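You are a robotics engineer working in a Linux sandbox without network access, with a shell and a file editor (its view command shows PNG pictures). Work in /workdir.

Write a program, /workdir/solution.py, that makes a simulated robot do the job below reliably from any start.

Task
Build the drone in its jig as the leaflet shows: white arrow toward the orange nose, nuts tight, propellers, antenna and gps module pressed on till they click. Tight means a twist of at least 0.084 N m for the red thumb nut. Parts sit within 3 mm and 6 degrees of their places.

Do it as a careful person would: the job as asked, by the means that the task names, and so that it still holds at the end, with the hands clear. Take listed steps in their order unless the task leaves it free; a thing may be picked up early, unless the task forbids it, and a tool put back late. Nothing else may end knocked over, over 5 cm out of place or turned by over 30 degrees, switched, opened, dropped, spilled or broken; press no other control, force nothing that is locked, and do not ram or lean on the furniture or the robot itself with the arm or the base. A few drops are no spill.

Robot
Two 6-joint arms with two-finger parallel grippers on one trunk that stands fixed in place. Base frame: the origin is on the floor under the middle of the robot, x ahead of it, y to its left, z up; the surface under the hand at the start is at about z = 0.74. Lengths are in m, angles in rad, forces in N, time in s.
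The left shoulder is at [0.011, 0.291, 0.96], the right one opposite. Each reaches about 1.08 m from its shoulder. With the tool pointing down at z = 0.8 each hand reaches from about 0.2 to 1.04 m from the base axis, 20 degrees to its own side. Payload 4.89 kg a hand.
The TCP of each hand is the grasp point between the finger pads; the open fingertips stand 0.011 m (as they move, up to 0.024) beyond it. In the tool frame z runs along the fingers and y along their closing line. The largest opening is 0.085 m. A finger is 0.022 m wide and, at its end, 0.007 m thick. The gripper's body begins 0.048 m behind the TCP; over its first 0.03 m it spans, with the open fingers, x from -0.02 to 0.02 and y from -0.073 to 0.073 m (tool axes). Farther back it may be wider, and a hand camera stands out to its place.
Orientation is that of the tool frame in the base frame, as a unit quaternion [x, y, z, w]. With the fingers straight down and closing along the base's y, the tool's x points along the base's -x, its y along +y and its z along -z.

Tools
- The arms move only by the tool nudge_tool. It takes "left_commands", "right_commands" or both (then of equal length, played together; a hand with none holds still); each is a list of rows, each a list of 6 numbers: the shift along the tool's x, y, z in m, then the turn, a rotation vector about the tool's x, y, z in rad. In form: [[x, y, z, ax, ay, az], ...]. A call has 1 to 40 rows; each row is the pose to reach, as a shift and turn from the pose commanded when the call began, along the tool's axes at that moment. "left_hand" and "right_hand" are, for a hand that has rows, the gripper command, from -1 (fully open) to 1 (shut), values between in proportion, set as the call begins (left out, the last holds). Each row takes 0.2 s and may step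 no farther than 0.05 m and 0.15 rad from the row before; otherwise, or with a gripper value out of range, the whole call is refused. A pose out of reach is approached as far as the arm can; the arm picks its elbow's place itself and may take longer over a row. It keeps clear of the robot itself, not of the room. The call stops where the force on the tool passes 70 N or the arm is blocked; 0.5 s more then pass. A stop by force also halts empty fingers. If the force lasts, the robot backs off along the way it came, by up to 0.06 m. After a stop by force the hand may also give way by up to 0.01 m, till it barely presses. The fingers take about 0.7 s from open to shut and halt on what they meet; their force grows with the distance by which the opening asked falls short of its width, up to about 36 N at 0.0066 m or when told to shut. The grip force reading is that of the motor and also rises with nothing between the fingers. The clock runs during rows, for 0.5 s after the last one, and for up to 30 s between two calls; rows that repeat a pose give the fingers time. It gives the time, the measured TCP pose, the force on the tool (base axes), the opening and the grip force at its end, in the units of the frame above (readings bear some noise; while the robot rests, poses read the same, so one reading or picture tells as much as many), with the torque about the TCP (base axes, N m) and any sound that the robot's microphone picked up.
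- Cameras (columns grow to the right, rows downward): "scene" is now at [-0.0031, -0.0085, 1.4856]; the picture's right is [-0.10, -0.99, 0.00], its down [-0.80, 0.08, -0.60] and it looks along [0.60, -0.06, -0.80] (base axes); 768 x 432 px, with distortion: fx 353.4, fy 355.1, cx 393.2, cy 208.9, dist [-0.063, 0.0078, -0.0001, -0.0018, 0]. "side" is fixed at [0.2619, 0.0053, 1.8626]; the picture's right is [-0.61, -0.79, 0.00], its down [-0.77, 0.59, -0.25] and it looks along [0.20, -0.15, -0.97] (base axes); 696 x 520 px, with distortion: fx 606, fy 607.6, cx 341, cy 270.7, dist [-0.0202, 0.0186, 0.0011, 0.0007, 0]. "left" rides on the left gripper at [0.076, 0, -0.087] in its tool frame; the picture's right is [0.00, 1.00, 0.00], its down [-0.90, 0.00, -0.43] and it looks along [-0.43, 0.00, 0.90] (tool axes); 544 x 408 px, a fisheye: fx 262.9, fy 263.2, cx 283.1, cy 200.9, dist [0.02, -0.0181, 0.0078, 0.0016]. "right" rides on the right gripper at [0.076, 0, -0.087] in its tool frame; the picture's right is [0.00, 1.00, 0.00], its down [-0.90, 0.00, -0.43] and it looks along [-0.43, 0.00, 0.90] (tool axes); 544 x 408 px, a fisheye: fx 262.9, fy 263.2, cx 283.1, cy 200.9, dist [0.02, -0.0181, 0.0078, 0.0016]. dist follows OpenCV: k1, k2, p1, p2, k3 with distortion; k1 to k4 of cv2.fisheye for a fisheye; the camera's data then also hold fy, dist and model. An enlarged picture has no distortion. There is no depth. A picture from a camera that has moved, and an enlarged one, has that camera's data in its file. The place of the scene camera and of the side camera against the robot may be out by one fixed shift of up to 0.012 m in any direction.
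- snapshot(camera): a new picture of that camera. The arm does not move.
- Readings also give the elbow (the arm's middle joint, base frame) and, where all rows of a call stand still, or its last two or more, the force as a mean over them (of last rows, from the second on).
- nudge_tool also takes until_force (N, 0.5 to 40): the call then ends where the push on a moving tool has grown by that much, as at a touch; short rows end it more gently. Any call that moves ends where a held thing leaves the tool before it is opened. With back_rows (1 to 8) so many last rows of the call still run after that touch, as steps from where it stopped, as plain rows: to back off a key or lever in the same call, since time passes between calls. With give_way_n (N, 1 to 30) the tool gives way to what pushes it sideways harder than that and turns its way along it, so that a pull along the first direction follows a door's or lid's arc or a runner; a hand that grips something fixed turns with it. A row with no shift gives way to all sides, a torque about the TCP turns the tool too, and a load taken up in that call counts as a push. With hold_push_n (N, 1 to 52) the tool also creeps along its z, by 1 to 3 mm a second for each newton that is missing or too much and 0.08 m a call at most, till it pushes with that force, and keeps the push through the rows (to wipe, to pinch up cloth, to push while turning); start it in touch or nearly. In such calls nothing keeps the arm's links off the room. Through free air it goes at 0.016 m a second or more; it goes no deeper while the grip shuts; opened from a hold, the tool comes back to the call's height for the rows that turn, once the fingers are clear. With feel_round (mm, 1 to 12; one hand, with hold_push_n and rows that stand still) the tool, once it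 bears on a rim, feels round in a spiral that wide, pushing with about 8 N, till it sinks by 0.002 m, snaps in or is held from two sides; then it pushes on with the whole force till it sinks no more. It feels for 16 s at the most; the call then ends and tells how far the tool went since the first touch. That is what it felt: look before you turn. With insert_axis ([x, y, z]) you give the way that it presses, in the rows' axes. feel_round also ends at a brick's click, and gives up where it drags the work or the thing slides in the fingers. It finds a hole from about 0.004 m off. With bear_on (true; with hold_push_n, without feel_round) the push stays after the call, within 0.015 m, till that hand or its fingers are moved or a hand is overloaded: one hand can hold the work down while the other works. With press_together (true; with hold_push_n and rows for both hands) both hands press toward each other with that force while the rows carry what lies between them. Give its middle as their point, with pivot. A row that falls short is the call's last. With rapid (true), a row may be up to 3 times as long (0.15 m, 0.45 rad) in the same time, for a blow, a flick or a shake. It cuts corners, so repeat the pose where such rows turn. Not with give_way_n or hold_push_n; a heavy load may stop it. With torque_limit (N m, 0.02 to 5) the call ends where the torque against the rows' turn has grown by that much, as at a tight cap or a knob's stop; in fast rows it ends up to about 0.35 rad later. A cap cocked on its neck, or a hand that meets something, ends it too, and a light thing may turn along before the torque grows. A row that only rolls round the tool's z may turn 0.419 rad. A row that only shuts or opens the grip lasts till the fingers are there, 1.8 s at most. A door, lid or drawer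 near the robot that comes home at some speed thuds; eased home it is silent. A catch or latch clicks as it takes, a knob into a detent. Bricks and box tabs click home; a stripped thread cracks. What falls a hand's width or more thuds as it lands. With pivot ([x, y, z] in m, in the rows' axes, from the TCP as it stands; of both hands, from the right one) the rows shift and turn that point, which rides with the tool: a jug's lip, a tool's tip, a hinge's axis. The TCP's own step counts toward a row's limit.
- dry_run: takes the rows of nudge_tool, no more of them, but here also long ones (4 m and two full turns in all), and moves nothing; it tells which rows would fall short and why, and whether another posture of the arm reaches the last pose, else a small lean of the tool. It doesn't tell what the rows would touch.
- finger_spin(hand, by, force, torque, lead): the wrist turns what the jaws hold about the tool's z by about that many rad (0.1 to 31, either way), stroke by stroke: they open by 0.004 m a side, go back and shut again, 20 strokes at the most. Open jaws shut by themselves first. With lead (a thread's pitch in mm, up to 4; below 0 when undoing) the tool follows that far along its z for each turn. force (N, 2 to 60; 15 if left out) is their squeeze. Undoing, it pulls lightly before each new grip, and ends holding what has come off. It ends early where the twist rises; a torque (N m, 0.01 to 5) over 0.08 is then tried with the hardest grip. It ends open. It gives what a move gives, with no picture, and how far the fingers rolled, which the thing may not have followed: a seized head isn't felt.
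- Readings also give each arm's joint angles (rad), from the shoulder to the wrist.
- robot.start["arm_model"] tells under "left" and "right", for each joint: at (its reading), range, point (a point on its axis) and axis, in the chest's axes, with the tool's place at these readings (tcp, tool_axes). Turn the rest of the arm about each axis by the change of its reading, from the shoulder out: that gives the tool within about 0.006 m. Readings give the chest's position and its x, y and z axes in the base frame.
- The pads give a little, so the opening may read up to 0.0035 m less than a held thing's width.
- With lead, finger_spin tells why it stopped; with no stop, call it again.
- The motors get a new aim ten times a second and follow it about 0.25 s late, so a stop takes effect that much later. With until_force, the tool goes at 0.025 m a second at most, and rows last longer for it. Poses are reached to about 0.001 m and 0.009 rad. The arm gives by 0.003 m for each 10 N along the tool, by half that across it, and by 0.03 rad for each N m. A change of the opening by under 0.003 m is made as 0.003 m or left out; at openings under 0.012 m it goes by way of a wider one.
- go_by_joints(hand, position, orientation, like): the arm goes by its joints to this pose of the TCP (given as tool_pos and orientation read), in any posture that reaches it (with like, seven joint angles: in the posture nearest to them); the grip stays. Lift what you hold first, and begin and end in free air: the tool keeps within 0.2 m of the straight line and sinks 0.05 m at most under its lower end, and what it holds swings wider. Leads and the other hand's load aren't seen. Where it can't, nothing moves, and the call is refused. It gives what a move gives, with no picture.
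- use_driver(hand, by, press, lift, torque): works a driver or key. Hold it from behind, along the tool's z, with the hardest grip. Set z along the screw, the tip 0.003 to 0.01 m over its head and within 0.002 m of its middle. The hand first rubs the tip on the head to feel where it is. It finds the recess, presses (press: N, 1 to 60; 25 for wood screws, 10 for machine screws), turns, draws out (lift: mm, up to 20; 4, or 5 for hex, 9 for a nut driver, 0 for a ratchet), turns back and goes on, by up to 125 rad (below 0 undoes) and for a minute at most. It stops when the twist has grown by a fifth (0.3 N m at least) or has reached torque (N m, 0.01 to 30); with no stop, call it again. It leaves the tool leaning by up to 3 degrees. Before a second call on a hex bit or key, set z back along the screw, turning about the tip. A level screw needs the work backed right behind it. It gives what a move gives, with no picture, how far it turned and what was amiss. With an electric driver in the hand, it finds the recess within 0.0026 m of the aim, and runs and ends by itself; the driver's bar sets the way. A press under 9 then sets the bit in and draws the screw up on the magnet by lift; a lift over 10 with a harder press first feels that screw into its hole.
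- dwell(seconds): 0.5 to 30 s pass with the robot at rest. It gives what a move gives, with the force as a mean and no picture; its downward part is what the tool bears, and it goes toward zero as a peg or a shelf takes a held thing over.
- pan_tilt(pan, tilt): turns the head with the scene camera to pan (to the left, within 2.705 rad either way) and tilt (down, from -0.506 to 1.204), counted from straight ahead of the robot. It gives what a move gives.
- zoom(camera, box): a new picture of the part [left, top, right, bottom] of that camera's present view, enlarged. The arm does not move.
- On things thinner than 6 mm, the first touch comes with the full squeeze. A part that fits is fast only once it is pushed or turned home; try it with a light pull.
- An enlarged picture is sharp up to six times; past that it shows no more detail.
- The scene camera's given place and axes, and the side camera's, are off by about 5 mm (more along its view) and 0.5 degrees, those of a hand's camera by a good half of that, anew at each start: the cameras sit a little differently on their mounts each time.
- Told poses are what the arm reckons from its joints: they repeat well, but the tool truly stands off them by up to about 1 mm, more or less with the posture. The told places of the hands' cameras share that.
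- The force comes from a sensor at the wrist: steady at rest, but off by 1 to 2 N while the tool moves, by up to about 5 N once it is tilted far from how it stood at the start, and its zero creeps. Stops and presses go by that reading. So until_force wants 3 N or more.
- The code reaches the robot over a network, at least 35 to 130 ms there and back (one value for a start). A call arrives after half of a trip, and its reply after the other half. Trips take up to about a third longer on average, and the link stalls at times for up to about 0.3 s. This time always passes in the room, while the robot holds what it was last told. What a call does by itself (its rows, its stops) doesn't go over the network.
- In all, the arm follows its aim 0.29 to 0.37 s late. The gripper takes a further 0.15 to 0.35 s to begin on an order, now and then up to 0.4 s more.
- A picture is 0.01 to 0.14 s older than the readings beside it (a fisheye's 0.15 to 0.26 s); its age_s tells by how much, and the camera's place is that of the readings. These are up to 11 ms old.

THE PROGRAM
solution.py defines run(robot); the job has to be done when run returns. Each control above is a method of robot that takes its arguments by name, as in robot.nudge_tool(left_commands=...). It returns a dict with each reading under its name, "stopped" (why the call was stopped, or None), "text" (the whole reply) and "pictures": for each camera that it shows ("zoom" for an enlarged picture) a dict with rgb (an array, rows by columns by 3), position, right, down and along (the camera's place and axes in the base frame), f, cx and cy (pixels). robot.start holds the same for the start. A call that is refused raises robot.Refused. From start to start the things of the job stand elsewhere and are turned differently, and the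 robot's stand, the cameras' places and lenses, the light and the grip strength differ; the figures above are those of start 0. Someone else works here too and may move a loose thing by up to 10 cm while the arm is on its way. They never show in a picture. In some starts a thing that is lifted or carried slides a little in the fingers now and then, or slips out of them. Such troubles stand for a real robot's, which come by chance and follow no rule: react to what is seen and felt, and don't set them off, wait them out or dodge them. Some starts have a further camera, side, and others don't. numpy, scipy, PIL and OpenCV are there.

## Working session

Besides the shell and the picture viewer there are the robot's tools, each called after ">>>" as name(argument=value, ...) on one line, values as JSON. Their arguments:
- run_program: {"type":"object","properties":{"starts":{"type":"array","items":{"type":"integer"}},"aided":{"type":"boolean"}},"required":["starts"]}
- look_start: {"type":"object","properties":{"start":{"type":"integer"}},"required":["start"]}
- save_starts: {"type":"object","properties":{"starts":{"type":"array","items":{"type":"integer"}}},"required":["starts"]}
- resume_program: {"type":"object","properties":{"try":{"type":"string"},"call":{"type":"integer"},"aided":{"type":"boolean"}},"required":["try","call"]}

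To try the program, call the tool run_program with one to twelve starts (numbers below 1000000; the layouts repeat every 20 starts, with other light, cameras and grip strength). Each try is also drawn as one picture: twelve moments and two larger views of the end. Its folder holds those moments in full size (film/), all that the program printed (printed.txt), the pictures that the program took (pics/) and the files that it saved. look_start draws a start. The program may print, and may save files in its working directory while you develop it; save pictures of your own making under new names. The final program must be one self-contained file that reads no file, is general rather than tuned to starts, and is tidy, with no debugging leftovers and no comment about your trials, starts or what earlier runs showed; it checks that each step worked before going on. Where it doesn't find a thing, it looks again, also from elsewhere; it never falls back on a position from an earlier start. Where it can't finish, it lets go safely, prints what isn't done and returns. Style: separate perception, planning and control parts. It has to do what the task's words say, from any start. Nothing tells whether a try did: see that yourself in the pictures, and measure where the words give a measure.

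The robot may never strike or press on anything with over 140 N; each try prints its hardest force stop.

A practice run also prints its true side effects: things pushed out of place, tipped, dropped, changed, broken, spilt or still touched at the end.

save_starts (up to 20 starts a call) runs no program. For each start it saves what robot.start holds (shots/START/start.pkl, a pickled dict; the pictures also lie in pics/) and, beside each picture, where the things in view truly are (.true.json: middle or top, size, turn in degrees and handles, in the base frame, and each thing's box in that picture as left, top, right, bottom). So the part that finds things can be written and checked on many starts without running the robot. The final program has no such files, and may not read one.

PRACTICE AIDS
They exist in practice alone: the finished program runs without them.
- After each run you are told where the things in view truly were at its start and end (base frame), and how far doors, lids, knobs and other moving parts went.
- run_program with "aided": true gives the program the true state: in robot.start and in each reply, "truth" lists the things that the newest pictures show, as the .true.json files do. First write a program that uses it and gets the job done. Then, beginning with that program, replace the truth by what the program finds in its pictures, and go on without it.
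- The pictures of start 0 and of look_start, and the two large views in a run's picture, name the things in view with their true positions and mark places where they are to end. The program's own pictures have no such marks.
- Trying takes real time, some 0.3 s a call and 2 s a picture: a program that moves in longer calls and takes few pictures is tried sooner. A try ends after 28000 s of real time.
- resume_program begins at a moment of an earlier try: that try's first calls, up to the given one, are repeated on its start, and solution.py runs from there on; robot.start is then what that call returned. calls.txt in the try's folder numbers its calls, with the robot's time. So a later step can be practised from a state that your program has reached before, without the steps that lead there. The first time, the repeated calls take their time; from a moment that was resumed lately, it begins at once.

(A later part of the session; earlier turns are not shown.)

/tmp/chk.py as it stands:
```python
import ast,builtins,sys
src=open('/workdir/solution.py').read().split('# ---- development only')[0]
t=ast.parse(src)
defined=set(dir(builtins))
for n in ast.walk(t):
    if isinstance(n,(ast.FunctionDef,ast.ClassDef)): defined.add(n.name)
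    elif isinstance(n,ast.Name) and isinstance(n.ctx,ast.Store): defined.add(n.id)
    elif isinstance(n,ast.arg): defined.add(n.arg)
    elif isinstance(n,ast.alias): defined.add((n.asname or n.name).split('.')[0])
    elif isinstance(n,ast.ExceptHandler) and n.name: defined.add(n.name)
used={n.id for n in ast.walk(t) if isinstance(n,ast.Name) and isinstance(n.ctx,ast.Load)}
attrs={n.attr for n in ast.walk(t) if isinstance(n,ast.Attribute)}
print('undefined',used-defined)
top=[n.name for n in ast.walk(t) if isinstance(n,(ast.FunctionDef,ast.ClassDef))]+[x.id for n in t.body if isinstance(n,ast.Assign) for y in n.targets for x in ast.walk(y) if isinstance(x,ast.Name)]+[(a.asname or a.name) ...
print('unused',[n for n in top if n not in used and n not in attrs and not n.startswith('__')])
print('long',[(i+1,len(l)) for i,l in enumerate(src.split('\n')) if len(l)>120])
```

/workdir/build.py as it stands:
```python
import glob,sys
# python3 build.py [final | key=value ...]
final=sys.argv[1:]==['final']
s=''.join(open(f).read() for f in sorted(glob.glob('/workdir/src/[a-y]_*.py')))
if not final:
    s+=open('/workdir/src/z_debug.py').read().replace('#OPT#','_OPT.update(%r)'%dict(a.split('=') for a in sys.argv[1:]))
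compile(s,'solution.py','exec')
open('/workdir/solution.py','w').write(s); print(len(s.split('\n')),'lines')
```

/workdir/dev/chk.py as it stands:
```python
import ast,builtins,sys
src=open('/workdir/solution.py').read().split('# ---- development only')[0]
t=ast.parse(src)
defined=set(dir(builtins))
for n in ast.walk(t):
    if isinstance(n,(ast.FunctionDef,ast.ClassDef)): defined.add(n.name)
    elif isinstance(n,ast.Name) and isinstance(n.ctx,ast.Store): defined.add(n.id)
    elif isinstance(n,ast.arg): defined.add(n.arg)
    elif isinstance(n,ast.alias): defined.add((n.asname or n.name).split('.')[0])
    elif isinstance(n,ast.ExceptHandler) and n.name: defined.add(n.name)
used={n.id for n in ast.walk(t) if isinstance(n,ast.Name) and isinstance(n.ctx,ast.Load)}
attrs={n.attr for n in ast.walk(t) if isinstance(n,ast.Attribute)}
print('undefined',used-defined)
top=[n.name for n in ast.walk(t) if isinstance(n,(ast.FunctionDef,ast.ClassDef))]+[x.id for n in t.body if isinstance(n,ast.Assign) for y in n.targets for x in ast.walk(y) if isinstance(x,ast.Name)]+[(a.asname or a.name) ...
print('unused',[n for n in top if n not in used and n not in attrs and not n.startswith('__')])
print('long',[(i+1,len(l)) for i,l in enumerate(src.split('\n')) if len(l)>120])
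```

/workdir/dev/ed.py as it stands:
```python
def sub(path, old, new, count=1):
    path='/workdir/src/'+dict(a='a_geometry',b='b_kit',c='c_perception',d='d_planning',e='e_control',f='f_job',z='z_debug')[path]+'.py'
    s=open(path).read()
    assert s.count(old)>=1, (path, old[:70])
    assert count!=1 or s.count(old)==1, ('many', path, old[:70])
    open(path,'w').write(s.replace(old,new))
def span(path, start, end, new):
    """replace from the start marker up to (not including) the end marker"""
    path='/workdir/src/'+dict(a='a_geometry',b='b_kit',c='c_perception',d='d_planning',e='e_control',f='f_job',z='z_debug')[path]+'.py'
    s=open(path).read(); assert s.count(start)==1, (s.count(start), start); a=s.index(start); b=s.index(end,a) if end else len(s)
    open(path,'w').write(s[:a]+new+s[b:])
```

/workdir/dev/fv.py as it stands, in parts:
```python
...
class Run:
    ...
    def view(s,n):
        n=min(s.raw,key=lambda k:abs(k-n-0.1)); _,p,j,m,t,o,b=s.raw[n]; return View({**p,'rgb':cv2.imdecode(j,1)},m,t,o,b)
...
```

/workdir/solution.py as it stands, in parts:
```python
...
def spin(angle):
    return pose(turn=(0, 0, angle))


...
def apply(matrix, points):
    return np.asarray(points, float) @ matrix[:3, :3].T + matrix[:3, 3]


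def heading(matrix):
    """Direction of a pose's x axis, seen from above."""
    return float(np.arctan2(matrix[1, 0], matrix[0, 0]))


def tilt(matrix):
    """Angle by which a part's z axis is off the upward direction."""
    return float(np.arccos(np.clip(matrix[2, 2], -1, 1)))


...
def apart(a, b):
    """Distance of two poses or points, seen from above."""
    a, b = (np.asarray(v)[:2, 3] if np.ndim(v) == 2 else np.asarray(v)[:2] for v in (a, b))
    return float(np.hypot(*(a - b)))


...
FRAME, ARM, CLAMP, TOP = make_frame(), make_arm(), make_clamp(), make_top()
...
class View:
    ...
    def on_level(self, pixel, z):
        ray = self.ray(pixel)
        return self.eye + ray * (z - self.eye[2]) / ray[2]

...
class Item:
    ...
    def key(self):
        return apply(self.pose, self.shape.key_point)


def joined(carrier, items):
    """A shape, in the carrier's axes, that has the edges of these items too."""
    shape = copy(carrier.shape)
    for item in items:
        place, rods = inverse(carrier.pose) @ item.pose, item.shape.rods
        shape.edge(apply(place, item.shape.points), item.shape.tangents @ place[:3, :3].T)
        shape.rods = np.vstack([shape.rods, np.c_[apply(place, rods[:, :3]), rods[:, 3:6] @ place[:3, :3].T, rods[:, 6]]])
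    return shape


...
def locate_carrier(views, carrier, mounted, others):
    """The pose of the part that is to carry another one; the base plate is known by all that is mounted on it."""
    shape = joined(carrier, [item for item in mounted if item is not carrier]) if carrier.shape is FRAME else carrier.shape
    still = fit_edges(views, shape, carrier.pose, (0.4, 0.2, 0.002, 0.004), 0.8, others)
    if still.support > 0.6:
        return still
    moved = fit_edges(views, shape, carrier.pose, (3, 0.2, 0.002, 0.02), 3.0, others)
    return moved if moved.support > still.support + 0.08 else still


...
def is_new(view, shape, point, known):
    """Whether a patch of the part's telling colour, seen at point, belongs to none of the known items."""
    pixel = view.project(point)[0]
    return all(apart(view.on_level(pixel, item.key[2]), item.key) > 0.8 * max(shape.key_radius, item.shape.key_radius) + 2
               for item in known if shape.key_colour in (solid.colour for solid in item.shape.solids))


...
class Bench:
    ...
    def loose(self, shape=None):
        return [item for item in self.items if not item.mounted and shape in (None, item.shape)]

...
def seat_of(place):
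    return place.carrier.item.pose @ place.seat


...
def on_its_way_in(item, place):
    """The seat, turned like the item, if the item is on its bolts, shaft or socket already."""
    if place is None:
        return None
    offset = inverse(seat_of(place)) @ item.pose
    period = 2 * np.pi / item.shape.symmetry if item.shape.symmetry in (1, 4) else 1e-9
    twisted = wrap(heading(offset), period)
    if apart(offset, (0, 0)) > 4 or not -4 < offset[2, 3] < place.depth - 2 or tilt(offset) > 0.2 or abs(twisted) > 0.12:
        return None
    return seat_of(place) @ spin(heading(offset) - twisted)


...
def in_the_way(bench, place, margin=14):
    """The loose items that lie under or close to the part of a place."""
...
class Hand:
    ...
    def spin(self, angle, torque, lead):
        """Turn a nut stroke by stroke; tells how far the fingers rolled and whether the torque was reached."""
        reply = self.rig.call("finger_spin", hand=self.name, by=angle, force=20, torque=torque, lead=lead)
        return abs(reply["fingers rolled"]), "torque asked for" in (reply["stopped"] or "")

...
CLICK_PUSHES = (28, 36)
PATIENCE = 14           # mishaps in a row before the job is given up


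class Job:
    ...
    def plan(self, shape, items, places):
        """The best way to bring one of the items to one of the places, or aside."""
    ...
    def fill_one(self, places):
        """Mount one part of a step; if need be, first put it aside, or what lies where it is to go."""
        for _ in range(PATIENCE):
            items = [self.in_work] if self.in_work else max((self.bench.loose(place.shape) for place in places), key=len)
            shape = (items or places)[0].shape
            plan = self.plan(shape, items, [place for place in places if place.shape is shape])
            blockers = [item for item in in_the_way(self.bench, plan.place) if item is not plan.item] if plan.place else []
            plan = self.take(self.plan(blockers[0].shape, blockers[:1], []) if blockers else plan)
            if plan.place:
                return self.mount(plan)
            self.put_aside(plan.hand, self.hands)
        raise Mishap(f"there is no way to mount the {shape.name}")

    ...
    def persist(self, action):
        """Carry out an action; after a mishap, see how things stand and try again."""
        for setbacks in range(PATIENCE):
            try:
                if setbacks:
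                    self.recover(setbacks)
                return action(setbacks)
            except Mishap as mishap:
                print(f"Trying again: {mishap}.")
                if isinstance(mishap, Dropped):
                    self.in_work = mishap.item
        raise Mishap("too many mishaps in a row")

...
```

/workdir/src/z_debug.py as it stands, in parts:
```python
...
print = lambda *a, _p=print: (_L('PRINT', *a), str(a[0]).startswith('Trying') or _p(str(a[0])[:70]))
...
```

```bash
cd /workdir/dev && cat > e11.py <<'EOF'
from ed import *
sub('c', """        shape.rods = np.vstack([shape.rods, np.c_[apply(place, rods[:, :3]), rods[:, 3:6] @ place[:3, :3].T, rods[:, 6]]])
""", """        rods = np.c_[apply(place, rods[:, :3]), rods[:, 3:6] @ place[:3, :3].T, rods[:, 6]]
        shape.rods = np.vstack([shape.rods, rods])
""")
sub('c', """    shape = joined(carrier, [item for item in mounted if item is not carrier]) if carrier.shape is FRAME else carrier.shape
""", """    shape = carrier.shape
    if shape is FRAME:
        shape = joined(carrier, [item for item in mounted if item is not carrier])
""")
sub('c', """    return all(apart(view.on_level(pixel, item.key[2]), item.key) > 0.8 * max(shape.key_radius, item.shape.key_radius) + 2
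""", """    return all(apart(view.on_level(pixel, item.key[2]), item.key)
               > 0.8 * max(shape.key_radius, item.shape.key_radius) + 2
""")
sub('d', """    if apart(offset, (0, 0)) > 4 or not -4 < offset[2, 3] < place.depth - 2 or tilt(offset) > 0.2 or abs(twisted) > 0.12:
        return None
    return seat_of(place) @ spin(heading(offset) - twisted)
""", """    in_line = apart(offset, (0, 0)) <= 4 and tilt(offset) <= 0.2 and abs(twisted) <= 0.12
    if not in_line or not -4 < offset[2, 3] < place.depth - 2:
        return None
    return seat_of(place) @ spin(heading(offset) - twisted)
""")
sub('f', """            items = [self.in_work] if self.in_work else max((self.bench.loose(place.shape) for place in places), key=len)
""", """            loose = max((self.bench.loose(place.shape) for place in places), key=len)
            items = [self.in_work] if self.in_work else loose
""")
sub('f', """            blockers = [item for item in in_the_way(self.bench, plan.place) if item is not plan.item] if plan.place else []
""", """            near = in_the_way(self.bench, plan.place) if plan.place else []
            blockers = [item for item in near if item is not plan.item]
""")
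sub('f', """PATIENCE = 14           # mishaps in a row before the job is given up
""", """PATIENCE = 14           # mishaps in a row before the job is given up
MISHAPS = (Mishap, ValueError, IndexError, cv2.error)       # a picture that makes no sense counts as one
""")
sub('f', """            except Mishap as mishap:
                print(f"Trying again""", """            except MISHAPS as mishap:
                print(f"Trying again""")
sub('f', """            except Mishap as mishap:
                print(f"The hands aren't""", """            except MISHAPS as mishap:
                print(f"The hands aren't""")
EOF
python3 e11.py && cd .. && python3 build.py final && python3 dev/chk.py && head -40 solution.py && grep -n "#" solution.py | grep -v "# ====" | wc -l
```

```text
2220 lines
undefined set()
unused []
long []
"""Builds the four-inch drone in its jig, step by step as the leaflet shows.

Lengths are in mm and poses are 4 x 4 matrices; only the Hand and the cameras convert to the
robot's units.  The parts of the program: geometry, the kit's shapes, perception, planning,
control, and the assembly steps that tie them together.
"""
import itertools
from collections import Counter
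from copy import copy
from dataclasses import dataclass, replace
from functools import cached_property, lru_cache

import cv2
import numpy as np
from scipy.optimize import least_squares
from scipy.spatial.distance import cdist
from scipy.spatial.transform import Rotation


# ======================================================================================
# Geometry
# ======================================================================================

def pose(position=(0, 0, 0), turn=(0, 0, 0)):
    """The pose with this position and this rotation vector."""
    matrix = np.eye(4)
    matrix[:3, :3] = cv2.Rodrigues(np.asarray(turn, float))[0]
    matrix[:3, 3] = position
    return matrix


def shift(x=0.0, y=0.0, z=0.0):
    return pose((x, y, z))


def spin(angle):
    return pose(turn=(0, 0, angle))


def pitch(angle):
58
```

```bash
cd /workdir && sed -n 420,800p src/c_perception.py
```

```text
def locate_held(view, shape, guess):
    """The pose of a part in the fingers: as it was gripped if that fits, else sunk or swung between the pads."""
    turning = 0.02 if shape.symmetry else 1e-4
    firm = fit_edges([view], shape, guess, (1, 0.3, 0.004 if shape.stubby else 0.04, turning), 2.0)
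    if firm.support > 0.7:
        return firm
    pads = view.tool @ shift(z=18)
    slips = [shift(z=-sunk) @ pads @ pitch(angle) @ inverse(pads) @ guess
             for sunk in (0, 2, 4, 6, 8) for angle in np.linspace(-0.3, 0.3, 7)]
    slips = sorted(slips, key=lambda slip: -slide(view, shape, slip, 1.5)[0])[:10]
    slid = best_fit(fit_edges([view], shape, slip, (1, 1, 0.02 if shape.stubby else 0.08, turning), 2.0)
                    for slip in [guess, *slips])
    return slid if slid.support > firm.support + 0.1 else firm


def locate_seated(view, shape, seat, others):
    """The pose of a part that has been let go in its seat; a propeller may have turned meanwhile."""
    if shape.symmetry == 3:
        seat = max((seat @ spin(angle) for angle in np.linspace(-1, 1, 41)),
                   key=lambda place: slide(view, shape, place, 2)[0])
    spread = (0.5, 1, 0.02, 0.03)
    fit = fit_edges([view], shape, seat, spread, 2.0, others)
    if fit.support > 0.6:
        return fit
    return best_fit([fit, fit_edges([view], shape, slide(view, shape, seat, 4)[1], spread, 2.0, others)])


def calibrate(views, guess):
    """The base plate's pose and the camera's mount, from pictures taken all around the plate."""
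    seen = []
    for view in views:
        _, rough = polish([view], FRAME, *slide(view, FRAME, guess, 12))
        seen.append(fit_edges([view], FRAME, rough, (3, 3, 0.03, 0.05)).pose)

    def misfit(x):
        back = inverse(seen[0] @ twist(x[:6]))
        gaps = [untwist(back @ view.told @ twist(x[6:]) @ inverse(view.pose) @ place)
                for view, place in zip(views, seen)]
        return np.r_[(np.array(gaps) * [1, 1, 0.5, 100, 100, 200]).ravel(), x[6:] * np.repeat([0.03, 15], 3)]

    x = least_squares(misfit, np.zeros(12)).x
    for view in views:
        view.mount = twist(x[6:])
    return fit_edges(views, FRAME, seen[0] @ twist(x[:6]), (3, 3, 0.002, 0.05), 0.5, mount_spread=(3, 0.006))


# The bench: the mat, the parts on and around it, and whatever else stands there.

@dataclass(eq=False)
class Item:
    shape: Shape
    pose: np.ndarray
    mounted: bool = False
    moves: int = 0      # how often it has been put aside

    @property
    def key(self):
        return apply(self.pose, self.shape.key_point)


def joined(carrier, items):
    """A shape, in the carrier's axes, that has the edges of these items too."""
    shape = copy(carrier.shape)
    for item in items:
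        place, rods = inverse(carrier.pose) @ item.pose, item.shape.rods
        shape.edge(apply(place, item.shape.points), item.shape.tangents @ place[:3, :3].T)
        rods = np.c_[apply(place, rods[:, :3]), rods[:, 3:6] @ place[:3, :3].T, rods[:, 6]]
        shape.rods = np.vstack([shape.rods, rods])
    return shape


def match_drone(view, frame, mounted):
    """The likeness and rough pose of the base plate with all that is mounted on it, should the jig have been pushed."""
    drone = copy(FRAME)
    drone.solids = [Solid(apply(place, at_height(solid.outline, 0))[:, :2], solid.bottom + place[2, 3],
                          solid.top + place[2, 3], solid.colour)
                    for item in mounted for place in [inverse(frame.pose) @ item.pose] for solid in item.shape.solids]
    return polish([view], drone, *match([view], drone, frame.pose, 40))


def locate_carrier(views, carrier, mounted, others):
    """The pose of the part that is to carry another one; the base plate is known by all that is mounted on it."""
    shape = carrier.shape
    if shape is FRAME:
        shape = joined(carrier, [item for item in mounted if item is not carrier])
    still = fit_edges(views, shape, carrier.pose, (0.4, 0.2, 0.002, 0.004), 0.8, others)
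    if still.support > 0.6:
        return still
    moved = fit_edges(views, shape, carrier.pose, (3, 0.2, 0.002, 0.02), 3.0, others)
    return moved if moved.support > still.support + 0.08 else still


def grid(low, high, cell):
    """Middles of the cells of a map, indexed by x and y."""
    return np.stack(np.meshgrid(*(np.arange(a, b, cell) for a, b in zip(low, high)), indexing="ij"), axis=-1)


def sample(image, pixels):
    columns, rows = np.clip(np.round(pixels), 0, np.array(image.shape[::-1]) - 1).astype(int).T
    return image[rows, columns]


def find_mat(views):
    """The four corners of the blue mat, or None if the views don't show it."""
    cells = grid((150, -1000), (1300, 1000), 4.0)
    points, blue = at_height(cells.reshape(-1, 2), MAT_Z), np.zeros(cells.shape[:2], bool)
    for view in views:
        pixels = view.project(points)
        blue |= (view.covers(pixels) & (sample(view.colour("mat"), pixels) > 0.5)).reshape(blue.shape)
    blue = cv2.morphologyEx(blue.astype(np.uint8), cv2.MORPH_OPEN, np.ones((5, 5)))
    count, labels, stats, _ = cv2.connectedComponentsWithStats(cv2.morphologyEx(blue, cv2.MORPH_CLOSE, np.ones((9, 9))))
    if count < 2 or stats[1:, cv2.CC_STAT_AREA].max() < 3000:
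        return None
    largest = labels == 1 + stats[1:, cv2.CC_STAT_AREA].argmax()
    return cv2.boxPoints(cv2.minAreaRect(cells[largest].astype(np.float32))).astype(float)


def is_new(view, shape, point, known):
    """Whether a patch of the part's telling colour, seen at point, belongs to none of the known items."""
    pixel = view.project(point)[0]
    return all(apart(view.on_level(pixel, item.key[2]), item.key)
               > 0.8 * max(shape.key_radius, item.shape.key_radius) + 2
               for item in known if shape.key_colour in (solid.colour for solid in item.shape.solids))


def new_patches(view, shape, known):
    return [point for point in key_patches(view, shape) if is_new(view, shape, point, known)]


def find_items(views, shape, count, most, known, doubt):
    """The count likeliest parts of this shape, tilted by up to most, besides the known items.

    doubt(shape, point) counts against a sighting at a point.
    """
    def likeliest(sightings):
        found = []
        for merit, likeness, place, view in sorted(sightings, key=lambda sighting: -sighting[0]):
            item = Item(shape, place)
            if likeness > LEAST_LIKENESS and is_new(view, shape, item.key, known + [other for _, other in found]):
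                found.append((merit, item))
        return found[:count]

    def sight(view, point, bound):
        pixel = view.project(point)[0]
        places = [shift(*view.on_level(pixel, max(point[2], MAT_Z - lowest(shape, attitude)))) @ attitude
                  for attitude in attitudes(shape, bound)]
        return [(likeness - 0.1 * (bound > 0) - doubt(shape, apply(place, shape.key_point)), likeness, place, view)
                for likeness, place in recognise([view], shape, places, bound, keep=1)]

    patches = [(view, point) for view in views
               for point in [p for p in new_patches(view, shape, known) if doubt(shape, p) < 1][:count + 12]]
    upright = [sight(view, point, 0)[0] for view, point in patches]
    clear = [item for merit, item in likeliest(upright) if merit > GOOD_LIKENESS]
    if len(clear) == count:
        return clear
    unclear = [patches[k] for k in np.argsort([-sighting[0] for sighting in upright])
               if is_new(patches[k][0], shape, patches[k][1], clear)]
    return [item for _, item in likeliest(sum((sight(*patch, most) for patch in unclear[:8]), upright))]


class Bench:
    """What is where: the items, and a map of the heights around them."""

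    CELL = 2.0

    def __init__(self, mat):
        self.mat, self.items = mat, []
        self.misses, self.failed_grips = [], []     # sightings that a close look didn't confirm; tool poses
        self.fallen = set()                         # shapes of which a part may lie in any way
        self.low = mat.min(axis=0) - 240
        self.cells = grid(self.low, mat.max(axis=0) + 240, self.CELL)
        on_mat = inside(mat, self.cells.reshape(-1, 2)).reshape(self.cells.shape[:2]).astype(np.uint8)
        self.inland = self.CELL * cv2.distanceTransform(on_mat, cv2.DIST_L2, 3)     # distance to the mat's edge
        self.floor = np.where(on_mat, MAT_Z, TABLE_Z).astype(np.float32)
        self.clutter = on_mat == 0

    def doubt(self, shape, point):
        """How much it tells against a sighting that it lies far off the mat, or where a close look found nothing."""
        outside = -cv2.pointPolygonTest(self.mat.astype(np.float32), tuple(map(float, point[:2])), True)
        misses = sum(miss.shape is shape and apart(miss.key, point) < 15 for miss in self.misses)
        return 0.8 * (1 - 0.7 ** misses) + np.interp(outside, [20, 150, 160], [0, 0.19, 1])

    def sunk(self, shape, place):
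        """How deep a part at this pose would reach into the mat or the table."""
        corners = apply(place, shape.corners)
        return (np.where(sample(self.inland, self.index(corners)) > 8, MAT_Z, TABLE_Z) - corners[:, 2]).max()

    def most_tilt(self, shape):
        if shape in self.fallen:
            return np.pi / 2 if shape is CLAMP else np.pi       # the clamp plate is alike on both sides
        return 1.7 if shape.topples else 0.8

    @property
    def mounted(self):
        return [item for item in self.items if item.mounted]

    def loose(self, shape=None):
        return [item for item in self.items if not item.mounted and shape in (None, item.shape)]

    def covers(self, besides, near):
        """Poses and solids of the other items near a pose: they may hide a part there."""
        return [(item.pose, item.shape.solids) for item in self.items
                if item is not besides and apart(item.pose, near) < 150]

    def move_drone(self, old, new):
        """Follow a push that has taken the base plate from one pose to another."""
        motion = shift(*new[:2, 3], MAT_Z) @ spin(heading(new)) @ inverse(old)
        for item in self.mounted:
            item.pose = motion @ item.pose

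    def take_stock(self, views, known=()):
        """Find anew all parts that are still needed, besides the known ones."""
        self.items = self.mounted + list(known)
        for shape in PARTS:
            needed = shape.count - sum(item.shape is shape for item in self.items)
            if needed > 0:
                self.items += find_items(views, shape, needed, self.most_tilt(shape), self.items, self.doubt)
        self.note_clutter(views)

    def note_clutter(self, views):
        """Mark where the nearest picture shows neither bare mat or table nor one of the items."""
        points = np.dstack([self.cells, self.floor]).reshape(-1, 3)
        nearest = np.full(len(points), np.inf)
        for view in views:
            drawn = np.zeros_like(view.blind(2), np.uint8)
            for item in self.items:
                for solid in item.shape.solids:
                    fill_hull(drawn, view.project(apply(item.pose, solid.corners)) / 2, 1)
            pixels, distance = view.project(points), np.linalg.norm(points - view.eye, axis=1)
            shown = np.flatnonzero(view.covers(pixels) & ~sample(view.blind(2), pixels / 2) & (distance < nearest))
            explained, mat, wood = (sample(image, pixels[shown] / 2) > 0.3 for image in (
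                cv2.dilate(drawn, np.ones((5, 5))), view.colour("mat", 2), view.colour("wood", 2)))
            self.clutter.flat[shown] = ~(explained | mat | wood & (self.inland.flat[shown] < 10))
            nearest[shown] = distance[shown]

    def heights(self, besides=()):
        """The height map without some items; clutter is taken to be the taller the wider it is."""
        clutter = cv2.morphologyEx(self.clutter.astype(np.uint8), cv2.MORPH_OPEN, np.ones((2, 2)))
        width = cv2.distanceTransform(cv2.morphologyEx(clutter, cv2.MORPH_CLOSE, np.ones((7, 7))), cv2.DIST_L2, 3)
        tallest = np.where(self.cells[..., 0] < self.mat[:, 0].min(), 0, 200)    # in front lies the room's floor
        heights = self.floor + np.minimum(2.5 * self.CELL * width + 3 * (width > 0), tallest)
        layers = [apply(item.pose, solid.corners) for item in self.items if item not in besides
                  for solid in item.shape.solids]
        drawn = np.zeros_like(self.floor)
        for corners in sorted(layers, key=lambda corners: corners[:, 2].max()):
            fill_hull(drawn, self.index(corners), corners[:, 2].max())
        return np.maximum(heights, drawn).astype(np.float32)

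    def index(self, points):
        return (points[:, 1::-1] - self.low[::-1]) / self.CELL

    def clearance(self, heights, points):
        """How far each point stands above the height map."""
        return points[:, 2] - sample(heights, self.index(points))
```

```bash
cd /workdir && mkdir -p old/v023 && cp src/*.py solution.py old/v023/ && python3 -c "import solution"
```

```text
(no output)
```

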